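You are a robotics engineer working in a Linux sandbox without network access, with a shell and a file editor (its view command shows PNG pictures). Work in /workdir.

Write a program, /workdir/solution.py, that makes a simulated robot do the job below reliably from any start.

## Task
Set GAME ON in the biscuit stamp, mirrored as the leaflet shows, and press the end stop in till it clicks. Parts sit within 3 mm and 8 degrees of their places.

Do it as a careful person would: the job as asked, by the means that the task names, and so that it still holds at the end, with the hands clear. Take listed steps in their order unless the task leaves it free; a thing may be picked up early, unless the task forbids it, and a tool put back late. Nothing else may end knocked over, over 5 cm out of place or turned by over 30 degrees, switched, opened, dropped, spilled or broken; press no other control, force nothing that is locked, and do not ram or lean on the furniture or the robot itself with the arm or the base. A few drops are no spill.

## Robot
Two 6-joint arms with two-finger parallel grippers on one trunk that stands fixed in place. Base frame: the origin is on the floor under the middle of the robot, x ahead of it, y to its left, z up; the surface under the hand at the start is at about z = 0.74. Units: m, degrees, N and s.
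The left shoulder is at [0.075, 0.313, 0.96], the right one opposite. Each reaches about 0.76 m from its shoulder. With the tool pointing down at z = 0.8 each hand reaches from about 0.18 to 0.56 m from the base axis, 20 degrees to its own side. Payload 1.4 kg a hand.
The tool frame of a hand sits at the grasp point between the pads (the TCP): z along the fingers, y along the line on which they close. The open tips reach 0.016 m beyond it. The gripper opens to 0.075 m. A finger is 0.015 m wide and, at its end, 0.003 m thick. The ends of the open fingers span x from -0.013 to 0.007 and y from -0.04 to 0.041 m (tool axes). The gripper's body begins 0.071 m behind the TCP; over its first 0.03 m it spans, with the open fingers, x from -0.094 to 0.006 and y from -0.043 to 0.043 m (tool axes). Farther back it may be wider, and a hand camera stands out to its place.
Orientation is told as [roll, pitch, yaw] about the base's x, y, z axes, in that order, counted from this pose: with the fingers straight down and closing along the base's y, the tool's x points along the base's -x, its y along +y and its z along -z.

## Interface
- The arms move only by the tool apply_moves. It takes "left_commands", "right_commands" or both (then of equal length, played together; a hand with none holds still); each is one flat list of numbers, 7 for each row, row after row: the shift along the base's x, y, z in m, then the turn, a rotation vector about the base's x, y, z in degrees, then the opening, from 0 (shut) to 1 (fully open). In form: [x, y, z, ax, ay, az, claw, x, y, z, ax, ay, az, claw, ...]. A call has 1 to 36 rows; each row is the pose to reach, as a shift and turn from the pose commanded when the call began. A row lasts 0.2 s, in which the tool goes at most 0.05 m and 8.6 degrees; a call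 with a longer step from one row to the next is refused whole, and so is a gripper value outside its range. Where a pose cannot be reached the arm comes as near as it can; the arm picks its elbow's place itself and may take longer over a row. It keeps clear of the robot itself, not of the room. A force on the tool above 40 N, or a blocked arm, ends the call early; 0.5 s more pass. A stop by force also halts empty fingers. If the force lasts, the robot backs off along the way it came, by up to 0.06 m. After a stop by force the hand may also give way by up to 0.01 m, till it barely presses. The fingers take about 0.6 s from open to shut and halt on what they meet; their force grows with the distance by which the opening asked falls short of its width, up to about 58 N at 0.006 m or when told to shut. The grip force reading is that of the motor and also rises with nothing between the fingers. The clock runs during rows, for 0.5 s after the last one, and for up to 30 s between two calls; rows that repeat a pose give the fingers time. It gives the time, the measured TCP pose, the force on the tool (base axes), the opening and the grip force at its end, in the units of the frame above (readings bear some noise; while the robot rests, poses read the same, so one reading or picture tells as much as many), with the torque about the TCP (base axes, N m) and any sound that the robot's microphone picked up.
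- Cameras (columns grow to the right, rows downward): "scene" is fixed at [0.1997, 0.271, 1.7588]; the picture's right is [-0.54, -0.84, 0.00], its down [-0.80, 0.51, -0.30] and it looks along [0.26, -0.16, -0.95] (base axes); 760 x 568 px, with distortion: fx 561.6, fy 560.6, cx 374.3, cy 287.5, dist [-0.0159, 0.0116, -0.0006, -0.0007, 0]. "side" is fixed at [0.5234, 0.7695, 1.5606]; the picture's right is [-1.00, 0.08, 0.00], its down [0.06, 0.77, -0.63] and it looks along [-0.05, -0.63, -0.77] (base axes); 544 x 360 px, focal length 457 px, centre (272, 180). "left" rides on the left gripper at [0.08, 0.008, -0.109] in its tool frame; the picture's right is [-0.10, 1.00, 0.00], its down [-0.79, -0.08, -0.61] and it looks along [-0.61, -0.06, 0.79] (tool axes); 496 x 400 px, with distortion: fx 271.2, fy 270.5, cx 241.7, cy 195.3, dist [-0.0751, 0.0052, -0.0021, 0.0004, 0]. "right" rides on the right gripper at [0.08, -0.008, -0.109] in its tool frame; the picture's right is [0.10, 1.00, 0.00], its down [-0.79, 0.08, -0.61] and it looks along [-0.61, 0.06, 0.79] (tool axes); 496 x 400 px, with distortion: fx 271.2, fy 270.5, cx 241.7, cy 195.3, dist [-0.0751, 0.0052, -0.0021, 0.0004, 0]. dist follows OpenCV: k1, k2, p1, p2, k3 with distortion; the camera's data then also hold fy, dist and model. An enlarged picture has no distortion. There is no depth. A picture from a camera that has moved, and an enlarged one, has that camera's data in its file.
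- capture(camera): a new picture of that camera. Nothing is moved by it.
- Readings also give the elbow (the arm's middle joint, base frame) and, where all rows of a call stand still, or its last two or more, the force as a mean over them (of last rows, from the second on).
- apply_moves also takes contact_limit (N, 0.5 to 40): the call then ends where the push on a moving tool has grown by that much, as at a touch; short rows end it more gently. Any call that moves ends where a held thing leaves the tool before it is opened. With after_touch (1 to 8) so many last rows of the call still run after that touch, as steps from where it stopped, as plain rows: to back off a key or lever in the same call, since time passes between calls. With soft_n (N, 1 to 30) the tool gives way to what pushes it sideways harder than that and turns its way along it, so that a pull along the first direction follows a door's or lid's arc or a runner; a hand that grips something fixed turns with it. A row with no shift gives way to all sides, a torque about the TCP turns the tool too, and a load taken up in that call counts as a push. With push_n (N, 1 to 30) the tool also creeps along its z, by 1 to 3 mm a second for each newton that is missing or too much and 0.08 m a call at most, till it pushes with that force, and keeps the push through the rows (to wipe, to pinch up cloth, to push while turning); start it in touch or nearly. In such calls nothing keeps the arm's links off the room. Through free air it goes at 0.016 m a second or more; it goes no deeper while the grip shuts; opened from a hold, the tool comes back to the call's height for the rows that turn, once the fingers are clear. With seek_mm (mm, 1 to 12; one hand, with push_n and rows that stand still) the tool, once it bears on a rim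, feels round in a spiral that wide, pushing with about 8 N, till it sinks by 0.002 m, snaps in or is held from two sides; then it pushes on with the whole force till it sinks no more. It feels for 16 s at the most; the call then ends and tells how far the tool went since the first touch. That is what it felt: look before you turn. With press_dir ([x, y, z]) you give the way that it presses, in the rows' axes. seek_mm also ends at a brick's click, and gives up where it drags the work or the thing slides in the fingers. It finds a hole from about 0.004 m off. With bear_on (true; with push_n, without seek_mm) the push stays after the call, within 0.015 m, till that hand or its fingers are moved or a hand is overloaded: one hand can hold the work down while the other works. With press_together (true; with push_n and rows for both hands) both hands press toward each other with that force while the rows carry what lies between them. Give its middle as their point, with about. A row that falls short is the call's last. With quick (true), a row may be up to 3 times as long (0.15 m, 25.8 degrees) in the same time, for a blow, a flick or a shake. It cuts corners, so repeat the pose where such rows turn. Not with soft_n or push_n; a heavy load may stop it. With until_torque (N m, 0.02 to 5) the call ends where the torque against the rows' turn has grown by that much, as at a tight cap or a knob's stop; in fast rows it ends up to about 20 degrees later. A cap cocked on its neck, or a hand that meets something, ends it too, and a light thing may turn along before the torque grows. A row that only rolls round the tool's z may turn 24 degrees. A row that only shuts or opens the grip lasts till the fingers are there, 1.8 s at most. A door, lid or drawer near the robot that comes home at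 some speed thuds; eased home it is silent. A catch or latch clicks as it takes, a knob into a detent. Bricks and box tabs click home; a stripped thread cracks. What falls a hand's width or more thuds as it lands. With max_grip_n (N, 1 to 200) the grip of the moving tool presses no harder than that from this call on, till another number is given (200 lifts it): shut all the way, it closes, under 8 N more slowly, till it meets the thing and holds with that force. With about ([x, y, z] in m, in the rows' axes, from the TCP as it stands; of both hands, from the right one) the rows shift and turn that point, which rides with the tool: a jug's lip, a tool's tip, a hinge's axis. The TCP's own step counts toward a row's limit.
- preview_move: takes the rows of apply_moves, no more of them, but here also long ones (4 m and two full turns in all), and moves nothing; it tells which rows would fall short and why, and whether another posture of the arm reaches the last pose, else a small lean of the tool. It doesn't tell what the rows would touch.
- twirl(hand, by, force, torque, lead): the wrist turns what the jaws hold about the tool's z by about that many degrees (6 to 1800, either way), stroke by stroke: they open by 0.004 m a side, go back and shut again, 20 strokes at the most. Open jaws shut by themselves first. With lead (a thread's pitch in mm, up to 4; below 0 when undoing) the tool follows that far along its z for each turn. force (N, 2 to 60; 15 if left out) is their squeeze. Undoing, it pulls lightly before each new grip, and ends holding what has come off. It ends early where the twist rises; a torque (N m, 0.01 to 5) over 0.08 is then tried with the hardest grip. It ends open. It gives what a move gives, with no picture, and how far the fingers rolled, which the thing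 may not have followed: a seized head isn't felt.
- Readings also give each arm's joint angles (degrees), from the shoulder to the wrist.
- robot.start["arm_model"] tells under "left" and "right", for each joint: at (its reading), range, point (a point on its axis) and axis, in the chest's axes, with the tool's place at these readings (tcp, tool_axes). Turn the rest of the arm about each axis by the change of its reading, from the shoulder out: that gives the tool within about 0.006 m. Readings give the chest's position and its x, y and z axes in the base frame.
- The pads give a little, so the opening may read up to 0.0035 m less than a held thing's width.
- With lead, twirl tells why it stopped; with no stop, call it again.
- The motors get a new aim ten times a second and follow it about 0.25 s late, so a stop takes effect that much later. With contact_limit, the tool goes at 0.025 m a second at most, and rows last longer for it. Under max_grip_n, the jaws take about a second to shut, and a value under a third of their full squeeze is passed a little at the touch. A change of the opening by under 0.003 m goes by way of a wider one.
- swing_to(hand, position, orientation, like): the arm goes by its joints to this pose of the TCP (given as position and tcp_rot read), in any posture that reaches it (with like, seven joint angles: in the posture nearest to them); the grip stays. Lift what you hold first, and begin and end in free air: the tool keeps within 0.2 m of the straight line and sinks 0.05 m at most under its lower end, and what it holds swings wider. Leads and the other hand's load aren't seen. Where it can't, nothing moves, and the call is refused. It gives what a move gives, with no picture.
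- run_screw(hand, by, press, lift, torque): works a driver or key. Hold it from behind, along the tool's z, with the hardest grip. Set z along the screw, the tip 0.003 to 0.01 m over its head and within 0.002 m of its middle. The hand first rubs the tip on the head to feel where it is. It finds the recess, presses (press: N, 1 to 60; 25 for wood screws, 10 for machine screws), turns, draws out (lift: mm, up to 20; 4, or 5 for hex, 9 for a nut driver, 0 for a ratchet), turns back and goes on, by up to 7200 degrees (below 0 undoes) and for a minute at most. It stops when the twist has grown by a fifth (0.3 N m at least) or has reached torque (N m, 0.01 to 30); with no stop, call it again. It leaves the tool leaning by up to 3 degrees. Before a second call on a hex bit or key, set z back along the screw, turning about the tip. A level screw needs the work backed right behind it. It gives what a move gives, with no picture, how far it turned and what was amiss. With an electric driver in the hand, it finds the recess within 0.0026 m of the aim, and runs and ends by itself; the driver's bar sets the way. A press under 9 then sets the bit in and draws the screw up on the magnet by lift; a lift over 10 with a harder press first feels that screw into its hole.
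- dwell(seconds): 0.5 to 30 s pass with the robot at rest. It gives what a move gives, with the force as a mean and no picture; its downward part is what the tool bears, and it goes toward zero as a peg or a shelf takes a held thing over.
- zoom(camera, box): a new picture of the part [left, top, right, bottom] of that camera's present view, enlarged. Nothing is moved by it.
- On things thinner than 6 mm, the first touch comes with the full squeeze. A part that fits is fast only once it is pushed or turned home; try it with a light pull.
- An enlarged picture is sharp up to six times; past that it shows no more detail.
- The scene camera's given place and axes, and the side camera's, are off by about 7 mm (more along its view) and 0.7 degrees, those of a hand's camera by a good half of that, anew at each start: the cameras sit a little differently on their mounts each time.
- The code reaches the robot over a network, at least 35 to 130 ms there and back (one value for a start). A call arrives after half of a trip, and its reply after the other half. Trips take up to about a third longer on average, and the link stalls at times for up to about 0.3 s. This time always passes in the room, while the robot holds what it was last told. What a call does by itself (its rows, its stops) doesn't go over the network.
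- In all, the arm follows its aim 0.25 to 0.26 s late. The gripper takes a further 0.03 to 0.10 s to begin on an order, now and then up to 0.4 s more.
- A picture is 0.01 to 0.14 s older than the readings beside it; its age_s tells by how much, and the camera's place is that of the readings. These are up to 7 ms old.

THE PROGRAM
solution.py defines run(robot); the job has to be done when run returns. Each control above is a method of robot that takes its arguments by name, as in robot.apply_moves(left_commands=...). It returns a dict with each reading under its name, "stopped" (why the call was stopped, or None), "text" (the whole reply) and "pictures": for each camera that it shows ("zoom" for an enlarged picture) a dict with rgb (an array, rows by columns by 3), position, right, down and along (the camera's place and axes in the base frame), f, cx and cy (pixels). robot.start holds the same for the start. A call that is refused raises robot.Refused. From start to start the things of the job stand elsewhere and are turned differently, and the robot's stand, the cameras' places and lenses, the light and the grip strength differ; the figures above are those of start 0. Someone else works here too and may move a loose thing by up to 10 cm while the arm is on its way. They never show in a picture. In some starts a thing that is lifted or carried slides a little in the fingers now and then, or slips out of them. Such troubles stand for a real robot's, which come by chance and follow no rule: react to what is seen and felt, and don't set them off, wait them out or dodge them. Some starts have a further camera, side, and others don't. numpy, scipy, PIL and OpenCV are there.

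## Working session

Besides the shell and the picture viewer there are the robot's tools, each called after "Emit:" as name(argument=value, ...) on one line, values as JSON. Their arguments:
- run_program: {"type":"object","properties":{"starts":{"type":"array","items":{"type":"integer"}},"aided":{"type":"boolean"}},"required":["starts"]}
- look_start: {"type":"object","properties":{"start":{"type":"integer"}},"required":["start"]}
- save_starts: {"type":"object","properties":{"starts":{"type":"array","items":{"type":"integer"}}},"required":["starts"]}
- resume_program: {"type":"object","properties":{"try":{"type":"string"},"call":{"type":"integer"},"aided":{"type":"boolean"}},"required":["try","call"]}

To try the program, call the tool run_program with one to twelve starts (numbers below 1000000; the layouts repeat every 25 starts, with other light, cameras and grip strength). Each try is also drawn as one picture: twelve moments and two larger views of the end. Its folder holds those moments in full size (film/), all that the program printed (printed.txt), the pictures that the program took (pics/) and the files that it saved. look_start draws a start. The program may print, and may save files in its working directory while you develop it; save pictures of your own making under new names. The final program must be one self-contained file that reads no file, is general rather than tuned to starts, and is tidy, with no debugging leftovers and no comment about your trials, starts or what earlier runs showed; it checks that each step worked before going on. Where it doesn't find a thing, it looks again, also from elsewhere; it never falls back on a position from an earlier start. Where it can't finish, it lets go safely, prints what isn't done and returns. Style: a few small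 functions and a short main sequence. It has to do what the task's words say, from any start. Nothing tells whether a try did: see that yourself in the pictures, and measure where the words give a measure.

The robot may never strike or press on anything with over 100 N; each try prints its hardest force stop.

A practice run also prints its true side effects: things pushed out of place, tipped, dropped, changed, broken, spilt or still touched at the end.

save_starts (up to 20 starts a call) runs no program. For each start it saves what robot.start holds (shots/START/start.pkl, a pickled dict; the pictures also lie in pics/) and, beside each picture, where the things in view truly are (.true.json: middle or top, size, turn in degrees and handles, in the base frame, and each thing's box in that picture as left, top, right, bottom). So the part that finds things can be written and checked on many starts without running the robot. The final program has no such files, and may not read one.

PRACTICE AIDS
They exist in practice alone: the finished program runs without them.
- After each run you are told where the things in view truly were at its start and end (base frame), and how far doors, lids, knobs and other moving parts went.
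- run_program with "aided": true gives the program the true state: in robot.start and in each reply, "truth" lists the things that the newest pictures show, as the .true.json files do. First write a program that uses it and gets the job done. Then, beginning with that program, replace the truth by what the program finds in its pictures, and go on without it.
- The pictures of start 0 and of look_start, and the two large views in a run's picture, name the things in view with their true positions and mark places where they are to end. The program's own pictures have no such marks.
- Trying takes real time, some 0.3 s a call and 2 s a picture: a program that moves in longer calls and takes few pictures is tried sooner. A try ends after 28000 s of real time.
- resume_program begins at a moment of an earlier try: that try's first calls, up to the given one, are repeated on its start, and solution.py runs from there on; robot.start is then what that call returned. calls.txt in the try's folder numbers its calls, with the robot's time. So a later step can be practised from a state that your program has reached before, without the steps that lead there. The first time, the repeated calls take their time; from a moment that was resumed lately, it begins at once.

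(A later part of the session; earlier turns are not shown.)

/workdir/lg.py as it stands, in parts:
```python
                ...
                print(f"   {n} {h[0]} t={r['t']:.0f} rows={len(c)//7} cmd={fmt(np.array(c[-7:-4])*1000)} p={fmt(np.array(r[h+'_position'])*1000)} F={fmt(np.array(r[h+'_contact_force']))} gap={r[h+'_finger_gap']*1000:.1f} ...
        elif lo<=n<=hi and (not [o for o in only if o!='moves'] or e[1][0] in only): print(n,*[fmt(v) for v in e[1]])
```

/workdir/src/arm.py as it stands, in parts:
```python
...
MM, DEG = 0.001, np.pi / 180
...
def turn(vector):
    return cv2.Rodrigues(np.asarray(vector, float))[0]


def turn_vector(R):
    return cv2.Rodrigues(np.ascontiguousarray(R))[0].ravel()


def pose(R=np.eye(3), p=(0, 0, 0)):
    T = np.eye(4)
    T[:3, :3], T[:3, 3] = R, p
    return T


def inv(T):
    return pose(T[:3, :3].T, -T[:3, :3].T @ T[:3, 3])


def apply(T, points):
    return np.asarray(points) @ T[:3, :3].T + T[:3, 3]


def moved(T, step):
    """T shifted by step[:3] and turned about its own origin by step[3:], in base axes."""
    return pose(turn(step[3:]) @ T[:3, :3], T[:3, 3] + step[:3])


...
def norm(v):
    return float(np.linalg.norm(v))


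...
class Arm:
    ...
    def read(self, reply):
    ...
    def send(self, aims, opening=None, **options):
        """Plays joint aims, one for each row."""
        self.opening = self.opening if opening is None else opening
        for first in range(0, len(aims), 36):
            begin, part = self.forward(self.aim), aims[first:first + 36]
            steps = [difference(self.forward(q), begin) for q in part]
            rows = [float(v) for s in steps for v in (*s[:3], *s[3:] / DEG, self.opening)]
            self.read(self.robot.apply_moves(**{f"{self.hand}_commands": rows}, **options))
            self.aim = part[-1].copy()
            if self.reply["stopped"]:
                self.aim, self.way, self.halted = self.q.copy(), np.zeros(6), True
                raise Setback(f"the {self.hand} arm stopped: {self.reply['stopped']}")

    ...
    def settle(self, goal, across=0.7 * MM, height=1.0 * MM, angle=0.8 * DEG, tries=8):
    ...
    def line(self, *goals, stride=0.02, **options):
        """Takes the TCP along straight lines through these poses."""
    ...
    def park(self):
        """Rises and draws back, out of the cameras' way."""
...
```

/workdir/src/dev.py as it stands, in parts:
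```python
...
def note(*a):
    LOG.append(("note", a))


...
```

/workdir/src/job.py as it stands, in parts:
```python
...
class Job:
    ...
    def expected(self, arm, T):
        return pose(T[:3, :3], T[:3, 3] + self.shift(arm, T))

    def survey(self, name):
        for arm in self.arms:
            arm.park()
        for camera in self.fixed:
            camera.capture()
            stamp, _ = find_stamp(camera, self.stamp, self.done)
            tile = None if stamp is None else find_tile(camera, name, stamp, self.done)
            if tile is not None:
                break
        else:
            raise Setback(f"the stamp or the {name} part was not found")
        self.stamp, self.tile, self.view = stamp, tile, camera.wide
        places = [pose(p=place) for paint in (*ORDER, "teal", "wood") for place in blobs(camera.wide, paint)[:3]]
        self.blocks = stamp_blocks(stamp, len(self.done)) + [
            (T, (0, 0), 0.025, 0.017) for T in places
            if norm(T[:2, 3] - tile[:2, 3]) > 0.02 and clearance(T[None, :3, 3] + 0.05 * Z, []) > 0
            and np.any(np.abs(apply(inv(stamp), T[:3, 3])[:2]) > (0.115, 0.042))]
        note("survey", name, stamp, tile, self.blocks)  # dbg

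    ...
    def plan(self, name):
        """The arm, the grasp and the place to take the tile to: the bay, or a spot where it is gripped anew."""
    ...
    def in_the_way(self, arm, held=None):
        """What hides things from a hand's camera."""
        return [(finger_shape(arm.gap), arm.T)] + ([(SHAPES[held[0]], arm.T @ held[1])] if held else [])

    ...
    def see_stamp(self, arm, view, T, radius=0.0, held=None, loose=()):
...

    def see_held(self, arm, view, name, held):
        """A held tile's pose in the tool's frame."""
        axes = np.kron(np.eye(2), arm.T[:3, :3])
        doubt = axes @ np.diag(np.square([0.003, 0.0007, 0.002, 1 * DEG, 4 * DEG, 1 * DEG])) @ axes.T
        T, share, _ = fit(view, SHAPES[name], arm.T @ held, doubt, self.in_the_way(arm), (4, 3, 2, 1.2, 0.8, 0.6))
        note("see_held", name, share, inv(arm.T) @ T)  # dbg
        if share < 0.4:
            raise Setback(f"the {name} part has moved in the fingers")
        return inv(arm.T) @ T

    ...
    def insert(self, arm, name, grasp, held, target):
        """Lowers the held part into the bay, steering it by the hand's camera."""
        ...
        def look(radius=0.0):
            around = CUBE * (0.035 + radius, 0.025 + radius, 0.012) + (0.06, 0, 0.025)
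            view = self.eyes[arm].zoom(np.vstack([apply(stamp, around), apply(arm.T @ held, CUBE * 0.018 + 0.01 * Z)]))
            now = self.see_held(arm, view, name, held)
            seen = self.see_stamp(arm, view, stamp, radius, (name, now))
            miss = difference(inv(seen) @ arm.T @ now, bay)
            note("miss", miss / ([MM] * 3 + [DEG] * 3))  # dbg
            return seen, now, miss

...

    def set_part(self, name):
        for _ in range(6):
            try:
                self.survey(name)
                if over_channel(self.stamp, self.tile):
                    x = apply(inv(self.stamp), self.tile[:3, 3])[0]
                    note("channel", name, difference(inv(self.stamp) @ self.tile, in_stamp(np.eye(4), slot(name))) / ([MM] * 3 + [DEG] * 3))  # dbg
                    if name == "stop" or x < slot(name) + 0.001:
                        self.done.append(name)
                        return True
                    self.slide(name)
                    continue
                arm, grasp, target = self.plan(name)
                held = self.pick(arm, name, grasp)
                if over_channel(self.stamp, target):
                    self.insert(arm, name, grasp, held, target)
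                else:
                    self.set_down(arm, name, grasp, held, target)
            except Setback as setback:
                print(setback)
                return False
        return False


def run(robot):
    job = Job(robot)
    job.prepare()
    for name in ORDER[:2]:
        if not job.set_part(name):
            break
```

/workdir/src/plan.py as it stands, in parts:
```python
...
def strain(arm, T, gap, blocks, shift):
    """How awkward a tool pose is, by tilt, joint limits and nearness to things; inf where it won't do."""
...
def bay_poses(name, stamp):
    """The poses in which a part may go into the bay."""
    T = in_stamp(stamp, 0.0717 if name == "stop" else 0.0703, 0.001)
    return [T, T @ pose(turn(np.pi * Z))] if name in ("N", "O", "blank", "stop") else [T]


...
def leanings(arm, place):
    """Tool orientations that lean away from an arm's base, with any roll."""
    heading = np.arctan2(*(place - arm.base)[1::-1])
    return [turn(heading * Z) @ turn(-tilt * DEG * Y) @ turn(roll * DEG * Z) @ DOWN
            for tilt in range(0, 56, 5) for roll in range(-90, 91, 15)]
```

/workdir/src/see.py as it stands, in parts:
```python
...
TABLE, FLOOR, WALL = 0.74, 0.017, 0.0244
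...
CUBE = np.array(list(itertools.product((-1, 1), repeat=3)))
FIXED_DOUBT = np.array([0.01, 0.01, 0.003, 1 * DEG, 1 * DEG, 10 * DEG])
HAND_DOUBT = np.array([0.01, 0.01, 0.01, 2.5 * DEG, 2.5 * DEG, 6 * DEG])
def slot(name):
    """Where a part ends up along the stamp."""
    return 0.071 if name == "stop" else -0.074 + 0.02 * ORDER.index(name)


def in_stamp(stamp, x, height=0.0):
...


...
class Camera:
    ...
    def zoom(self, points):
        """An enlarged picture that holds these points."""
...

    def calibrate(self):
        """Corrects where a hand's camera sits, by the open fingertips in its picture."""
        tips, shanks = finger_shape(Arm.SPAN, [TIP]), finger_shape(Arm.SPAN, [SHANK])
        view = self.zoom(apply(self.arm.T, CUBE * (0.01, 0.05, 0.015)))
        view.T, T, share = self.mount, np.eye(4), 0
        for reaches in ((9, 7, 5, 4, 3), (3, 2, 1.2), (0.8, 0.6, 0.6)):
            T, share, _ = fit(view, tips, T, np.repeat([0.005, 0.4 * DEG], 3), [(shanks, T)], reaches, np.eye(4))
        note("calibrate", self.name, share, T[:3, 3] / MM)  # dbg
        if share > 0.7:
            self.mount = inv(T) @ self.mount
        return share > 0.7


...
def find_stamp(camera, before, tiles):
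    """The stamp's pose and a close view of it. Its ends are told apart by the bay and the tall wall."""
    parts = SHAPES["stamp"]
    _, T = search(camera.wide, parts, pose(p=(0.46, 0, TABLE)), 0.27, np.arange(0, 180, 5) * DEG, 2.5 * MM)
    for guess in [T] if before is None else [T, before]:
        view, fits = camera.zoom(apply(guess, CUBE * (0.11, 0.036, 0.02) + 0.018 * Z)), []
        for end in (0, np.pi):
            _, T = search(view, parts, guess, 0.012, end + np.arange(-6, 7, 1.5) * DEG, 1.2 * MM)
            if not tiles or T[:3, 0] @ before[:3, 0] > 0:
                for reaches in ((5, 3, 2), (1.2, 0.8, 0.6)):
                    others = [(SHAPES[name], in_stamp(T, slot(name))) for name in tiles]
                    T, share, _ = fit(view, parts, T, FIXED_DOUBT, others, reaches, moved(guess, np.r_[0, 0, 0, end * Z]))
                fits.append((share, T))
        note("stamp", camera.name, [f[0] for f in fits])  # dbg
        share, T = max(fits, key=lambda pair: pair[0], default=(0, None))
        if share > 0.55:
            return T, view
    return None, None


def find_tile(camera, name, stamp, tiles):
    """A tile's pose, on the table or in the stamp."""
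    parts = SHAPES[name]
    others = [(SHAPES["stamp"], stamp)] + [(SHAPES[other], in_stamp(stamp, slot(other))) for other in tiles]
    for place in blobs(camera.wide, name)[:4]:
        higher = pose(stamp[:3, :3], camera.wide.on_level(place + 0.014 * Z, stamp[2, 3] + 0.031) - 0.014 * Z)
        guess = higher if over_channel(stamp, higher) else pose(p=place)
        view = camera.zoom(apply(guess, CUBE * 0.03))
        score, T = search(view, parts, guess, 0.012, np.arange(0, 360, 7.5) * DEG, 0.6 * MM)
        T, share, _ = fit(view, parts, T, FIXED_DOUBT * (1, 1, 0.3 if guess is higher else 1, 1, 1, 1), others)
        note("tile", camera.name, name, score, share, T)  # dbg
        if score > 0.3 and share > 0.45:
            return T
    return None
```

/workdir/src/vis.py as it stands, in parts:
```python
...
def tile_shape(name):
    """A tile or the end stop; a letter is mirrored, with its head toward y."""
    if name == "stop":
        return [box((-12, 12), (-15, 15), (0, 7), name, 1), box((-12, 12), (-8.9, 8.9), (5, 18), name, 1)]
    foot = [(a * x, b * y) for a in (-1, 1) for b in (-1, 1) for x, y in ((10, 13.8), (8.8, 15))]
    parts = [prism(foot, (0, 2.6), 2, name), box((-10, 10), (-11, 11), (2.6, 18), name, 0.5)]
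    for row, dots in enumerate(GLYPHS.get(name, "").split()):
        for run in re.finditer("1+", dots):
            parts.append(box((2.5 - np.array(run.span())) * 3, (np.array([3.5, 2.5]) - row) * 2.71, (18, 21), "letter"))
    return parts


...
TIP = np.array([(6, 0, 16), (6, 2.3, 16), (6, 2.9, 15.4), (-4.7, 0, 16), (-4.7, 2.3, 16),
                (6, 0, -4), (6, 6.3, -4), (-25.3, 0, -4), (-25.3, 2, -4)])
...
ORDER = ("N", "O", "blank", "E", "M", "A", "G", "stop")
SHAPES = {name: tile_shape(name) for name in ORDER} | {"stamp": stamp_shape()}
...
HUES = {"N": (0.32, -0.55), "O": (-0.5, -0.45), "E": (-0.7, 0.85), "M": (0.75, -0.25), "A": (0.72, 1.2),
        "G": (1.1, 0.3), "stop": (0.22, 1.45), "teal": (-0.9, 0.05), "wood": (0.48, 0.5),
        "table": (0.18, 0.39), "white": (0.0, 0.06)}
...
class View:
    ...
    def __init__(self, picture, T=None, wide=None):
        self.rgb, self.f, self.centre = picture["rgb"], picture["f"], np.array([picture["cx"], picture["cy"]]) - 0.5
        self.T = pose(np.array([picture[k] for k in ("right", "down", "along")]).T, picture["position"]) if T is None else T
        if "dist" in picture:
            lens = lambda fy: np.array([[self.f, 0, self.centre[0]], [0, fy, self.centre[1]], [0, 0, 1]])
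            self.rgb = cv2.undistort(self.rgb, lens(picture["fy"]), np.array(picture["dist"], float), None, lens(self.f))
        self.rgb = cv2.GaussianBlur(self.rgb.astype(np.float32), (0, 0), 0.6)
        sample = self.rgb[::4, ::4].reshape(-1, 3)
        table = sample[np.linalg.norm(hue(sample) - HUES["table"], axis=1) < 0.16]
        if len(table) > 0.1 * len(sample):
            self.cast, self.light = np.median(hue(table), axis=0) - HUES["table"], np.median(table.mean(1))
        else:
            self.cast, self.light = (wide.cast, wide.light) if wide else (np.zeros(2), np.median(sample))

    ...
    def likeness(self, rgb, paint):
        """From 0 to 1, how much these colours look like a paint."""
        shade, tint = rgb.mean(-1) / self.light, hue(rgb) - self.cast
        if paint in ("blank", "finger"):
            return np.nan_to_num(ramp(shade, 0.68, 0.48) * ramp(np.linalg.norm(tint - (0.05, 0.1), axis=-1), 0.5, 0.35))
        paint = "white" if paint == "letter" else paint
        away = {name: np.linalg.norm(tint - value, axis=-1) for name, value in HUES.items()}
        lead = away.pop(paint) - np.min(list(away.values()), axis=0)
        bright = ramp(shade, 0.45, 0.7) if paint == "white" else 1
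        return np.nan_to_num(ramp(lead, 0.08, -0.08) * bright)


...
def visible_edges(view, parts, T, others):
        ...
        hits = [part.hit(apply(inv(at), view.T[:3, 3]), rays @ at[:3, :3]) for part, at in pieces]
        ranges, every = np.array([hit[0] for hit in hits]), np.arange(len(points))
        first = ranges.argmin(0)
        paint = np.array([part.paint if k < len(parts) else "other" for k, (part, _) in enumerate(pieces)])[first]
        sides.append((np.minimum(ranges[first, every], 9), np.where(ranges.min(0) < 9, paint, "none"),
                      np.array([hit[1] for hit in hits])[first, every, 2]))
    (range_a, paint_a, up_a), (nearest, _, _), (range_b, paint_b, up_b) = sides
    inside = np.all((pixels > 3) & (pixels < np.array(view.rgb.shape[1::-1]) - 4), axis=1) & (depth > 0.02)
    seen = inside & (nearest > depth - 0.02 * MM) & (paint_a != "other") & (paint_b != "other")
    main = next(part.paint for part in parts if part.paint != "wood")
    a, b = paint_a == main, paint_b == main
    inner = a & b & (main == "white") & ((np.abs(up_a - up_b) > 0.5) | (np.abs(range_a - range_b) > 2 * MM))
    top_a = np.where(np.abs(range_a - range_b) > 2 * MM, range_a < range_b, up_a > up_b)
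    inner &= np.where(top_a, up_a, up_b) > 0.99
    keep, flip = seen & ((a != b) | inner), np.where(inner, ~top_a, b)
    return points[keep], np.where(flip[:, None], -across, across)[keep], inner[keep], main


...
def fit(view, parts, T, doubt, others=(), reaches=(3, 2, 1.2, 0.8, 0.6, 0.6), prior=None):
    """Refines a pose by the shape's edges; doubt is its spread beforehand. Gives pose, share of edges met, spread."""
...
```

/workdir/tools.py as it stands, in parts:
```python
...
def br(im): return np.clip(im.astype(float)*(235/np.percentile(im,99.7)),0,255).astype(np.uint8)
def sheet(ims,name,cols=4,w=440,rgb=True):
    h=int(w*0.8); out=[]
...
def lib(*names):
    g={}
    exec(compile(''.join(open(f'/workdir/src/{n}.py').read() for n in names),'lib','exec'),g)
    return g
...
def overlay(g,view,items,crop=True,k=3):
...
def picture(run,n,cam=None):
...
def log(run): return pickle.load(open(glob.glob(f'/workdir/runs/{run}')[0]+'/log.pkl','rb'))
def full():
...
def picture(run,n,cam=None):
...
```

View /workdir/pics/a.png

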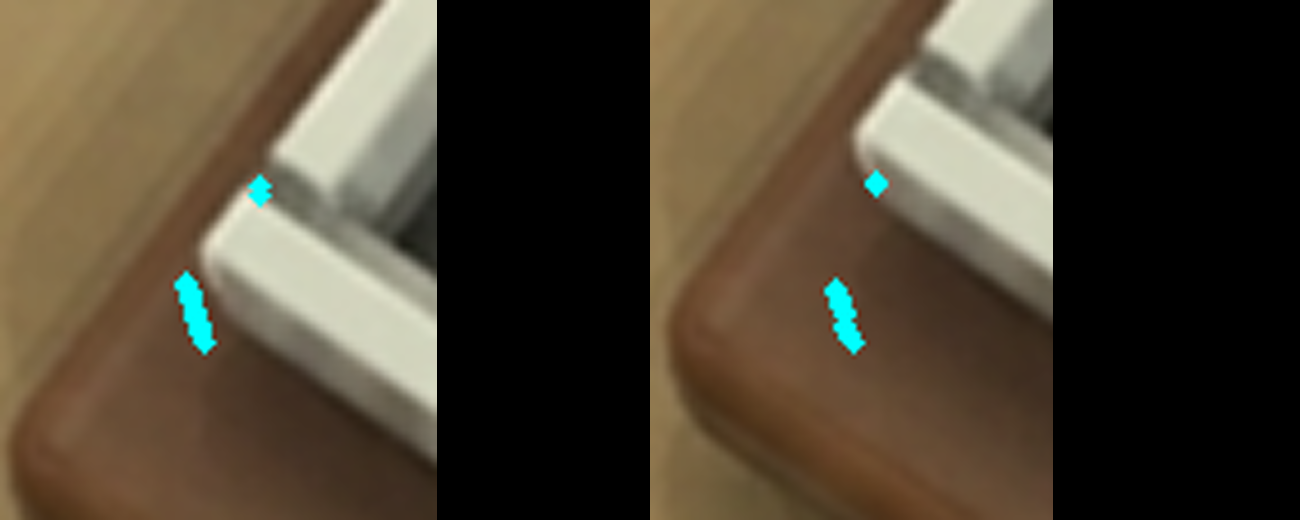

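```bash
cd /workdir && python3 - <<'E'
def sub(f,a,b):
    s=open(f).read(); assert s.count(a)==1,(f,a,s.count(a)); open(f,'w').write(s.replace(a,b))
sub('src/vis.py','''        self.T = pose(np.array([picture[k] for k in ("right", "down", "along")]).T, picture["position"]) if T is None else T
''','''        axes = np.array([picture[key] for key in ("right", "down", "along")]).T
        self.T = pose(turn(turn_vector(axes)), picture["position"]) if T is None else T
''')
s=open('src/vis.py').read(); a=s.index('HUES = '); b=s.index('def hue')
s=s[:a]+'''HUES = {"N": (0.31, -0.5), "O": (-0.47, -0.42), "E": (-0.65, 0.75), "M": (0.78, -0.3), "A": (0.67, 1.15),
        "G": (1.08, 0.2), "stop": (0.21, 1.35), "teal": (-0.9, 0.05), "wood": (0.4, 0.45),
        "table": (0.18, 0.39), "white": (0.02, 0.09)}


'''+s[b:]
open('src/vis.py','w').write(s)
sub('src/vis.py','''        away = {name: np.linalg.norm(tint - value, axis=-1) for name, value in HUES.items()}
''','''        away = {}
        for name, value in HUES.items():
            strength = np.clip(tint @ value / np.dot(value, value), 0.7 if norm(value) > 0.61 or name == "N" else 1, 1.15)
            away[name] = np.linalg.norm(tint - strength[..., None] * value, axis=-1)
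''')
sub('src/vis.py','''0.7 if norm(value) > 0.61 or name == "N" else 1, 1.15)''','''0.7 if name in ORDER else 1, 1.15)''')
sub('src/arm.py','''            self.aim = part[-1].copy()
''','''            self.aim = part[-1].copy()
            note("aim", self.hand, self.aim.copy(), self.q.copy(), len(part))  # dbg
''')
sub('src/see.py','''                    T, share, _ = fit(view, parts, T, FIXED_DOUBT, others, reaches, moved(guess, np.r_[0, 0, 0, end * Z]))
''','''                    T, share, _ = fit(view, parts, T, FIXED_DOUBT, others, reaches, moved(guess, np.r_[0, 0, 0, end * Z]))
''')
sub('src/see.py','FIXED_DOUBT = np.array([0.01, 0.01, 0.003, 1 * DEG, 1 * DEG, 10 * DEG])','FIXED_DOUBT = np.array([0.02, 0.02, 0.02, 0.7 * DEG, 0.7 * DEG, 10 * DEG])')
sub('src/see.py','''        if share > 0.55:
            return T, view
    return None, None
''','''        if share > 0.55:
            return camera.level(T)
    return None
''')
sub('src/see.py','''    def calibrate(self):''','''    def level(self, stamp):
        """Shifts a fixed camera along its view till the stamp stands on the table, and gives the stamp's pose."""
        along = self.wide.T[:3, 2]
        step = np.r_[along * (TABLE - stamp[2, 3]) / along[2] * (self.arm is None), 0, 0, 0]
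        self.wide.T = moved(self.wide.T, step)
        return moved(stamp, step)

    def calibrate(self):''')
sub('src/see.py','''        T, share, _ = fit(view, parts, T, FIXED_DOUBT * (1, 1, 0.3 if guess is higher else 1, 1, 1, 1), others)
''','''        T, share, _ = fit(view, parts, T, FIXED_DOUBT * (1, 1, 0.05 if guess is higher else 0.2, 1, 1, 1), others)
''')
sub('src/job.py','stamp, _ = find_stamp','stamp = find_stamp')
sub('src/job.py','''    def see_held(self, arm, view, name, held):''','''    def see_held(self, arm, view, name, held, behind):''')
sub('src/job.py','''        T, share, _ = fit(view, SHAPES[name], arm.T @ held, doubt, self.in_the_way(arm), (4, 3, 2, 1.2, 0.8, 0.6))
''','''        others = self.in_the_way(arm) + behind
        T, share, _ = fit(view, SHAPES[name], arm.T @ held, doubt, others, (4, 3, 2, 1.2, 0.8, 0.6))
''')
sub('src/job.py','''self.see_held(arm, view, name, held)''','''self.see_held(arm, view, name, held, [(SHAPES["stamp"], stamp)] * (not radius))''')
sub('src/vis.py','''    seen = inside & (nearest > depth - 0.02 * MM) & (paint_a != "other") & (paint_b != "other")
''','''    hidden = lambda paint, at: (paint == "other") & ((at < depth + 1 * MM) | (main == "white") | (main == "blank"))
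    main = next(part.paint for part in parts if part.paint != "wood")
    seen = inside & (nearest > depth - 0.02 * MM) & ~hidden(paint_a, range_a) & ~hidden(paint_b, range_b)
''')
sub('src/vis.py','''    main = next(part.paint for part in parts if part.paint != "wood")
    a, b =''','''    a, b =''')
sub('src/vis.py','''((at < depth + 1 * MM) | (main == "white") | (main == "blank"))''','''((at < depth + 1 * MM) | (main == "white"))''')
sub('src/job.py','''    def set_part(self, name):''','''    def press(self):
        """Presses the end stop down with the shut fingertips, till it clicks."""
        def over(R, stamp, height=0.0):
            tips = np.vstack([TIP, TIP * (1, -1, 1)]) * MM @ R.T
            lowest = tips[tips[:, 2] < tips[:, 2].min() + 1 * MM]
            return pose(R, in_stamp(stamp, slot("stop"), 0.018 + height)[:3, 3] - lowest.mean(0))

        options = [(self.strain(arm, over(R, self.stamp), 0) + abs(R[2, 1]), arm, R)
                   for arm in self.arms for R in leanings(arm, self.tile[:3, 3])]
        cost, arm, R = min(options, key=lambda option: option[0])
        note("press", cost, arm.hand, R)  # dbg
        stamp = self.expected(arm, self.stamp)

        def look(radius=0.0):
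            view = self.eyes[arm].zoom(apply(stamp, CUBE * (0.04 + radius, 0.025 + radius, 0.012) + (0.06, 0, 0.025)))
            seen = self.see_stamp(arm, view, stamp, radius, loose=[("stop", slot("stop"))])
            T, share, _ = fit(view, SHAPES["stop"], in_stamp(seen, slot("stop"), 0.001), np.array([.001, .001, .003, 3 * DEG, 3 * DEG, 2 * DEG]), self.in_the_way(arm) + [(SHAPES["stamp"], seen)])  # dbg
            note("stop", share, inv(seen) @ T, inv(seen) @ arm.T)  # dbg
            return seen

        arm.line(over(R, stamp, 0.04), stride=0.03, opening=0)
        stamp = look(0.035)
        arm.line(over(R, stamp, 0.015))
        stamp = look()
        arm.settle(over(R, stamp, 0.010), 1.5 * MM, 2 * MM, 2 * DEG)
        stamp = look()
        arm.line(over(R, stamp, 0.003), stride=0.003)
        look()
        for force in (4, 8, 12, 16, 22, 30):
            arm.send([arm.aim] * 10, push_n=force, press_dir=[0, 0, -1], bear_on=True)
            print(force, arm.reply["text"][-500:] if force == 4 else "", arm.T[:3, 3], arm.force, {k: v for k, v in arm.reply.items() if not k.startswith(("left", "right", "chest", "text", "truth", "pictures"))})
            look()
            if "click" in arm.reply["text"]:
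                print(arm.reply["text"][-300:])
                break
        arm.aim, arm.halted = arm.q.copy(), True
        arm.park()

    def set_part(self, name):''')
sub('src/job.py','''                    if name == "stop" or x''','''                    if name == "stop":
                        self.press()
                        self.survey(name)
                    if name == "stop" or x''')
sub('src/job.py','for name in ORDER[:2]:','for name in ORDER[7:]:')
sub('src/plan.py','T = in_stamp(stamp, 0.0717 if name == "stop" else 0.0703, 0.001)','T = in_stamp(stamp, 0.0712, 0.003) if name == "stop" else in_stamp(stamp, 0.0703, 0.001)')
E
./build.sh; python3 /tmp/a.py | head -6; cat >> tools.py <<'E'
def sub(f,a,b):
    f='/workdir/src/'+f+'.py'; s=open(f).read(); assert s.count(a)==1,(f,a,s.count(a)); open(f,'w').write(s.replace(a,b))
E
sed -i "s/elif lo<=n<=hi and (not/elif lo<=n<=hi and e[1][0]!='aim' and (not/" lg.py
```

```text
1014 solution.py
008_start1 10 0.62 0.9 [410.49  94.41 728.88] [-0.37  0.25 57.29] [0.43 0.33 1.38 0.37 0.35 0.08]
008_start1 10 0.62 0.65 [409.18  92.11 740.38] [-1.55  0.27 57.27] [0.54 0.45 1.9  0.5  0.54 0.13]
008_start1 12 0.85 0.86 [404.8   85.88 736.03] [ 0.26  0.29 57.29] [0.15 0.41 0.65 0.24 0.37 0.21]
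008_start1 12 0.85 0.67 [405.63  85.37 735.15] [ 0.08  0.33 57.29] [0.18 0.47 0.74 0.26 0.48 0.28]
008_start4 10 0.68 0.9 [466.58 -58.32 725.9 ] [ 0.44  0.01 57.29] [0.16 0.23 0.98 0.31 0.41 0.04]
008_start4 10 0.67 0.72 [466.51 -57.66 720.59] [ 0.22 -0.59 57.29] [0.17 0.39 1.38 0.53 0.42 0.06]
```

Emit:
run_program(starts=[10,7], aided=true)

```text
start 10: the program ran to its end; ended at 61 s after 34 calls; force stops 0; side effects: stamp stop is still touched; picture: runs/009_start10/film.png
truly, at the start (base frame, m): biscuit stamp middle [0.374, 0.003, 0.756], turned 161.0 degrees; purple letter tile middle [0.453, -0.218, 0.754], turned 98.0 degrees; blue letter tile middle [0.584, 0.063, 0.75], turned 139.0 degrees; blank tile middle [0.421, 0.384, 0.749], turned -155.0 degrees; green letter tile middle [0.517, -0.342, 0.75], turned 167.0 degrees; pink letter tile middle [0.53, 0.046, 0.75], turned 90.0 degrees; orange letter tile middle [0.511, -0.18, 0.754], turned 167.0 degrees; red letter tile middle [0.372, 0.282, 0.75], turned -45.0 degrees; end stop middle [0.381, -0.109, 0.749], turned -88.0 degrees; teal letter tile middle [0.506, 0.241, 0.754], turned -88.0 degrees; grey tile tray middle [0.506, 0.241, 0.745], turned -88.0 degrees; brown letter tile middle [0.475, -0.265, 0.754], turned -98.0 degrees; cream tile tray middle [0.511, -0.215, 0.745], turned -90.0 degrees
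truly, at the end (base frame, m): biscuit stamp middle [0.374, 0.003, 0.756], turned 161.0 degrees; purple letter tile middle [0.453, -0.218, 0.754], turned 98.0 degrees; blue letter tile middle [0.584, 0.063, 0.75], turned 139.0 degrees; blank tile middle [0.421, 0.384, 0.749], turned -155.0 degrees; green letter tile middle [0.517, -0.342, 0.75], turned 167.0 degrees; pink letter tile middle [0.53, 0.046, 0.75], turned 90.0 degrees; orange letter tile middle [0.511, -0.18, 0.754], turned 167.0 degrees; red letter tile middle [0.372, 0.282, 0.75], turned -45.0 degrees; end stop middle [0.302, 0.029, 0.774], turned 160.0 degrees; teal letter tile middle [0.506, 0.241, 0.754], turned -88.0 degrees; grey tile tray middle [0.506, 0.241, 0.745], turned -88.0 degrees; cream tile tray middle [0.511, -0.215, 0.745], turned -90.0 degrees; brown letter tile middle [0.475, -0.265, 0.754], turned -98.0 degrees
the stamp is not where it was seen

start 7: the program ran to its end; ended at 160 s after 94 calls; force stops 0; side effects: none; picture: runs/009_start7/film.png
truly, at the start (base frame, m): biscuit stamp middle [0.556, -0.006, 0.756], turned -172.0 degrees; purple letter tile middle [0.525, 0.178, 0.75], turned -22.0 degrees; blue letter tile middle [0.393, 0.246, 0.75], turned -158.0 degrees; blank tile middle [0.623, 0.152, 0.749], turned -114.0 degrees; green letter tile middle [0.564, -0.299, 0.75], turned -3.0 degrees; pink letter tile middle [0.416, 0.363, 0.75], turned 149.0 degrees; orange letter tile middle [0.422, -0.082, 0.75], turned -1.0 degrees; red letter tile middle [0.438, 0.287, 0.75], turned 169.0 degrees; end stop middle [0.564, -0.105, 0.753], turned -133.0 degrees; brown letter tile middle [0.519, -0.22, 0.754], turned -98.0 degrees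; cream tile tray middle [0.555, -0.17, 0.745], turned -90.0 degrees; teal letter tile middle [0.557, 0.31, 0.754], turned -90.0 degrees; grey tile tray middle [0.557, 0.31, 0.745], turned -90.0 degrees
truly, at the end (base frame, m): biscuit stamp middle [0.556, -0.008, 0.756], turned -171.0 degrees; purple letter tile middle [0.525, 0.178, 0.75], turned -22.0 degrees; blue letter tile middle [0.393, 0.246, 0.75], turned -158.0 degrees; blank tile middle [0.623, 0.152, 0.749], turned -114.0 degrees; green letter tile middle [0.564, -0.299, 0.75], turned -3.0 degrees; pink letter tile middle [0.416, 0.363, 0.75], turned 149.0 degrees; orange letter tile middle [0.422, -0.082, 0.75], turned -1.0 degrees; red letter tile middle [0.438, 0.287, 0.75], turned 169.0 degrees; end stop middle [0.486, -0.019, 0.767], turned -172.0 degrees; brown letter tile middle [0.519, -0.22, 0.754], turned -98.0 degrees; teal letter tile middle [0.557, 0.31, 0.754], turned -90.0 degrees; grey tile tray middle [0.557, 0.31, 0.745], turned -90.0 degrees; cream tile tray middle [0.555, -0.17, 0.745], turned -90.0 degrees
4 ight_tcp_rot: [11.0, 0.3, -58.3]
right_contact_force: [-7.2, -3.1, 5.6]
right_mean force: [-7.14, -3.0, 5.0]
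right_still pressing with: 4
right_wrist_torque: [-0.01, 0.0, -0.07]
right_finger_gap: 0.0
right_finger_force: 0.2
right_joint angles: [29.0, 53.9, 0.0, 69.0, 46.1, 89.2, 87.4]
right_elbow: [0.2635, -0.1857, 1.1157]
right joints allow a turn about the tool's z of: [30.0, -210.0]
chest position: [-0.0001, -0.0002, 0.96]
chest axes: [[1.0, 0.0, 0.0001], [0.0, 1.0, 0.0], [-0.0001, 0.0, 1.0]] [ 0.4886 -0.0101  0.7971] [-7.2 -3.1  5.6] {'stopped': None, 't': 128.6}
8  [ 0.489  -0.01    0.7963] [-7.6 -3.6  9.4] {'stopped': None, 't': 132.1}
12  [ 0.4894 -0.0098  0.7955] [-7.8 -4.1 13.8] {'stopped': None, 't': 135.3}
16  [ 0.4897 -0.0092  0.7948] [-6.7 -3.6 17. ] {'stopped': None, 't': 138.8}
22  [ 0.49   -0.0078  0.7938] [-8.5 -6.  21.9] {'stopped': None, 't': 142.2}
30  [ 0.4906 -0.0059  0.7923] [-10.1  -7.2  29.1] {'stopped': None, 't': 145.5}
```

```bash
cd /workdir && python3 lg.py 009_start10 ; python3 lg.py 009_start7 | tail -48 | grep -v see_stamp; cat > /tmp/b.py <<'E'
import sys; sys.path.insert(0,'/workdir')
from tools import *
ims=[]
for run in ('009_start10','009_start7'):
    ns=[e[1] for e in log(run) if e[0]=='zoom']; print(ns)
    ims+=[br(picture(run,n)['rgb']) for n in (ns[-3:] if run[-1]=='0' else [ns[-16],ns[-10],ns[-9],ns[-8],ns[-3],ns[-1]])]
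sheet(ims,'a.png',3,500)
E
python3 /tmp/b.py
```

```text
3 calibrate left 0.85 [-0.6 -4.3 1.2]
7 calibrate right 0.83 [1.0 -2.6 -8.5]
10 stamp scene [0.81 0.67]
11 tile scene stop 0.94 0.99 <389.2 -100.3 739.1|0.0 -0.1 92.2>
11 survey stop <382.2 12.3 740.0|0.7 -0.1 160.6> <389.2 -100.3 739.1|0.0 -0.1 92.2> [24]
11 plan stop 0.10 right <1.0 -0.0 26.0|180.0 -0.0 180.0> <315.1 36.1 760.1|-0.7 0.1 -19.4> True
14 see_tile stop 0.91 <378.8 -91.6 738.0|-0.9 -1.3 97.3> <-8.3 7.2 80.7|178.6 1.2 174.8>
16 see_tile stop 0.91 <378.9 -91.6 738.3|-1.0 -1.2 97.2> <1.2 0.4 45.3|-180.0 0.0 179.9>
18 closing <-0.3 1.3 25.5|-179.9 -0.0 -180.0> <1.0 0.0 26.0|180.0 -0.0 180.0>
22 see_held stop 0.90 <1.2 -0.1 25.6|179.9 0.7 179.9>
22 see_stamp 0.88 <365.8 25.7 742.5|-3.9 -1.4 165.4>
22 miss [-2.3 -1.6 30.4 5.5 1.7 -4.7]
24 see_held stop 0.91 <1.5 0.0 25.2|179.9 0.6 179.6>
24 see_stamp 0.53 <364.4 25.4 744.0|-4.5 -1.1 165.1>
24 miss [-2.5 1.2 15.9 1.0 -0.3 0.2]
27 see_held stop 0.94 <1.6 0.0 25.1|-180.0 -0.0 179.5>
27 see_stamp 0.56 <364.4 25.3 744.8|-4.8 -0.6 165.1>
27 miss [0.4 0.3 9.1 -0.1 -1.9 -0.0]
34 see_held stop 0.94 <1.7 -0.0 25.0|-179.9 -0.2 179.6>
34 see_stamp 0.32 <369.1 23.5 744.9|-3.1 -0.4 165.0>
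11 survey stop <573.1 -17.8 740.0|0.5 0.5 -172.4> <581.4 -118.3 741.3|0.1 0.6 46.3> [18]
11 plan stop 2.02 right <-3.7 -0.0 27.0|180.0 25.0 180.0> <502.3 -27.1 759.4|-0.5 -0.5 7.6> True
14 see_tile stop 0.88 <565.6 -96.6 748.1|1.8 -2.3 48.4> <22.6 27.0 72.1|-176.9 -22.0 177.5>
16 see_tile stop 0.84 <565.6 -98.1 749.8|1.8 -2.3 48.3> <8.8 -2.3 33.5|179.3 -24.1 179.9>
23 closing <8.6 0.1 26.8|-179.4 -24.9 179.4> <8.0 0.0 26.1|180.0 -25.0 180.0>
27 see_held stop 0.78 <9.8 0.1 30.4|180.0 -25.7 -179.9>
27 miss [-0.3 -2.1 37.1 4.2 -0.8 -1.0]
29 see_held stop 0.84 <10.3 0.3 28.3|-179.5 -23.1 179.8>
29 miss [1.5 -4.0 18.5 -0.5 2.2 0.2]
38 see_held stop 0.87 <10.4 0.2 28.2|-179.3 -23.2 179.6>
38 miss [-2.1 -2.6 13.5 -0.1 -0.9 0.5]
45 see_held stop 0.94 <10.4 0.3 28.3|-179.3 -23.3 179.8>
45 miss [0.5 0.4 8.5 0.4 -1.9 -0.6]
52 see_held stop 0.95 <10.6 0.2 27.9|-179.2 -23.3 179.9>
52 miss [1.6 -0.5 1.4 0.2 -2.7 -0.1]
58 stamp scene [0.57 0.91]
59 tile scene stop 0.92 0.97 <502.6 -27.6 757.2|0.7 0.1 -173.4>
59 survey stop <573.1 -17.8 740.0|0.5 0.5 -172.4> <502.6 -27.6 757.2|0.7 0.1 -173.4> [18]
59 channel stop [-0.0 0.5 0.8 0.1 -0.4 -1.0]
59 press 0.29 right R(tilt 10)
62 stop 0.56 <70.9 0.1 19.2|-0.6 0.9 -0.1> <74.3 -0.2 90.5|171.7 3.6 -66.8>
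64 stop 0.13 <70.7 0.1 19.8|-0.1 -0.3 0.2> <81.6 -0.1 68.8|171.7 4.4 -66.0>
73 stop 0.69 <71.0 2.5 23.6|-1.4 -0.3 0.0> <72.1 -2.8 63.2|169.8 3.7 -65.9>
75 stop 0.23 <70.1 -0.2 21.4|-0.7 -0.2 -0.7> <72.1 -2.8 63.8|170.1 3.6 -65.8>
77 stop 0.72 <70.8 2.4 23.7|-2.4 -0.5 -0.6> <72.0 -2.8 63.4|170.1 3.5 -65.7>
79 stop 0.73 <71.1 2.4 24.0|-1.1 -0.3 -0.2> <71.9 -2.9 63.4|170.3 3.5 -65.2>
81 stop 0.65 <72.1 1.3 15.8|-3.7 3.3 -0.6> <65.7 4.2 44.1|170.3 1.7 -65.3>
83 stop 0.53 <71.9 1.3 16.8|-3.8 2.9 -0.7> <67.1 3.9 47.2|167.8 -0.6 -64.7>
85 stop 0.89 <70.9 -0.3 18.2|0.1 1.0 -0.7> <68.0 -2.5 53.0|170.8 1.4 -64.8>
87 stop 0.86 <70.9 -0.3 18.3|0.1 0.9 -0.8> <67.6 -2.3 53.0|170.9 0.3 -64.4>
93 stamp scene [0.62 0.90]
94 tile scene stop 0.91 0.85 <502.0 -30.7 757.1|0.6 0.5 -171.7>
94 survey stop <572.3 -19.9 740.0|0.6 0.5 -171.1> <502.0 -30.7 757.1|0.6 0.5 -171.7> [18]
[3, 7, 10, 11, 14, 16, 22, 24, 27, 34]
[3, 7, 10, 11, 14, 16, 27, 29, 38, 45, 52, 58, 59, 62, 64, 73, 75, 77, 79, 81, 83, 85, 87, 93, 94]
```

View /workdir/pics/a.png

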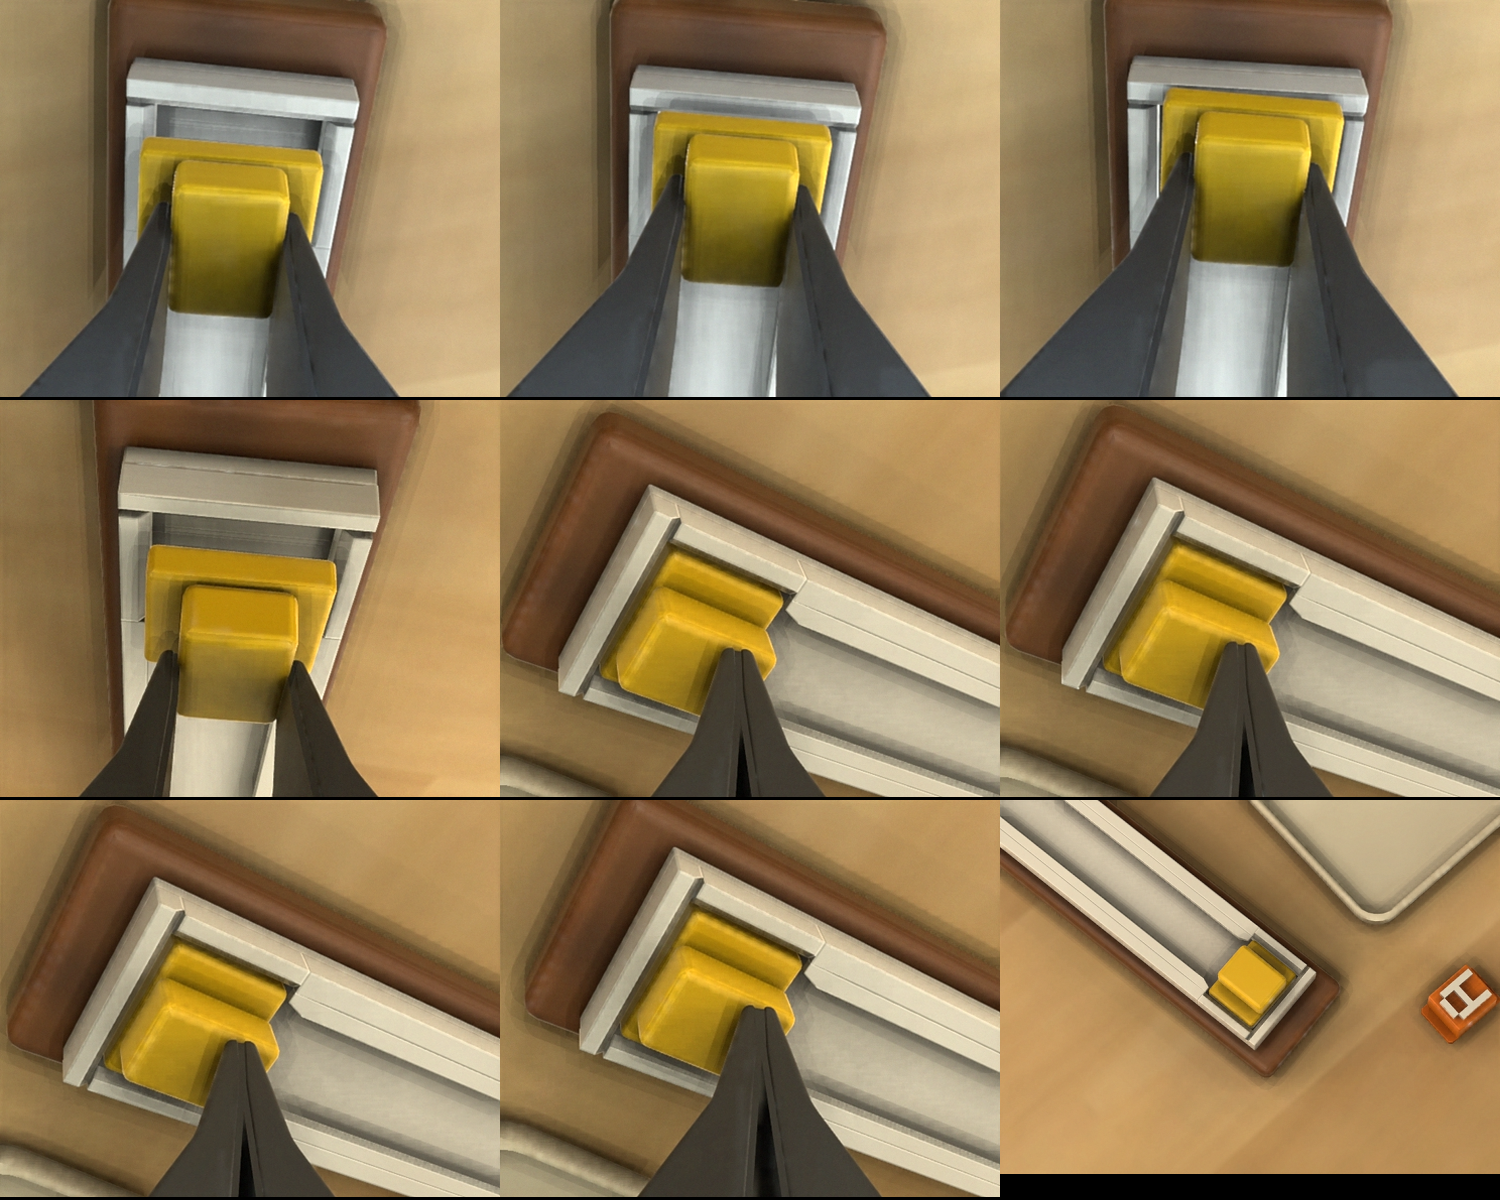

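```bash
cd /workdir && cat >> tools.py <<'E'
class Fake:
    def __init__(s,run):
        s.run=run; s.L=log(run); s.start=dict(s.L[0][3]); s.start['pictures']={c:picture(run,0,c) for c in s.start['pictures']}
    def zoom(s,**k): return {'pictures':{'zoom':picture(s.run,s.n)}}
    def capture(s,camera): return {'pictures':{camera:picture(s.run,s.n)}}
class Replay:
    """job state of a logged run: at(n) gives (arm, view) for picture call n"""
    def __init__(s,g,run):
        s.g=g; s.r=Fake(run); s.job=g['Job'](s.r); n=0
        for e in s.r.L:
            if e[0]=='zoom': n=e[1]
            if e[0]=='note' and e[1][0]=='calibrate' and e[1][2]>0.7:
                arm=s.sync(n); s.job.eyes[arm].calibrate()
    def sync(s,n):
        last=[e for e in s.r.L if e[0] in('apply_moves','swing_to','dwell') and e[1]<n][-1]
        for a in s.job.arms: a.read(last[3])
        s.r.n=n; cam=[e for e in s.r.L if e[0] in('zoom','capture') and e[1]==n][0][2]['camera']
        return {a.hand:a for a in s.job.arms}.get(cam)
    def at(s,n):
        arm=s.sync(n); return arm,s.job.eyes[arm].zoom(np.eye(3))
    def notes(s,n=None,kind=None):
        k=0;out=[]
        for e in s.r.L:
            if e[0]!='note': k=e[1]
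            elif (n is None or k==n) and (kind is None or e[1][0]==kind): out.append((k,*e[1]))
        return out
E
python3 lg.py 009_start7 see_stamp | head -12; cat > /tmp/b.py <<'E'
import sys; sys.path.insert(0,'/workdir')
from tools import *
g=full(); globals().update(g); ims=[]
for run,ns in (('009_start10',(22,24,27)),('009_start7',(62,64,73))):
    R=Replay(g,run)
    for n in ns:
        arm,v=R.at(n); T=R.notes(n,'see_stamp')[0][3]; h=R.notes(n,'see_held')
        others=R.job.in_the_way(arm,('stop',h[0][4]) if h else None)+([] if h else [(SHAPES['stop'],in_stamp(T,.071))])
        ims.append(overlay(g,v,[(SHAPES['stamp'],T,others)],crop=False,k=2))
sheet(ims,'a.png',3,560)
E
python3 /tmp/b.py
```

```text
27 see_stamp 0.84 <554.8 7.3 744.0|-3.9 0.1 -171.5>
29 see_stamp 0.86 <556.8 3.5 745.3|-3.9 0.5 -171.6>
38 see_stamp 0.82 <556.3 2.8 743.9|-4.2 0.8 -171.8>
45 see_stamp 0.92 <556.2 2.9 744.2|-4.2 1.0 -171.6>
52 see_stamp 0.89 <556.5 2.1 744.0|-4.2 1.0 -171.8>
62 see_stamp 0.93 <553.3 6.6 744.8|-3.9 0.1 -172.0>
64 see_stamp 0.52 <558.6 2.2 732.4|-4.3 -0.8 -172.6>
73 see_stamp 0.53 <559.1 0.7 733.0|-4.0 -0.5 -172.6>
75 see_stamp 0.52 <559.1 0.6 733.0|-3.9 -0.5 -172.6>
77 see_stamp 0.53 <559.2 0.8 733.0|-4.0 -0.5 -172.5>
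79 see_stamp 0.53 <559.6 0.6 732.3|-3.9 -0.5 -172.7>
81 see_stamp 0.68 <553.9 5.0 751.8|-2.6 0.1 -172.5>
```

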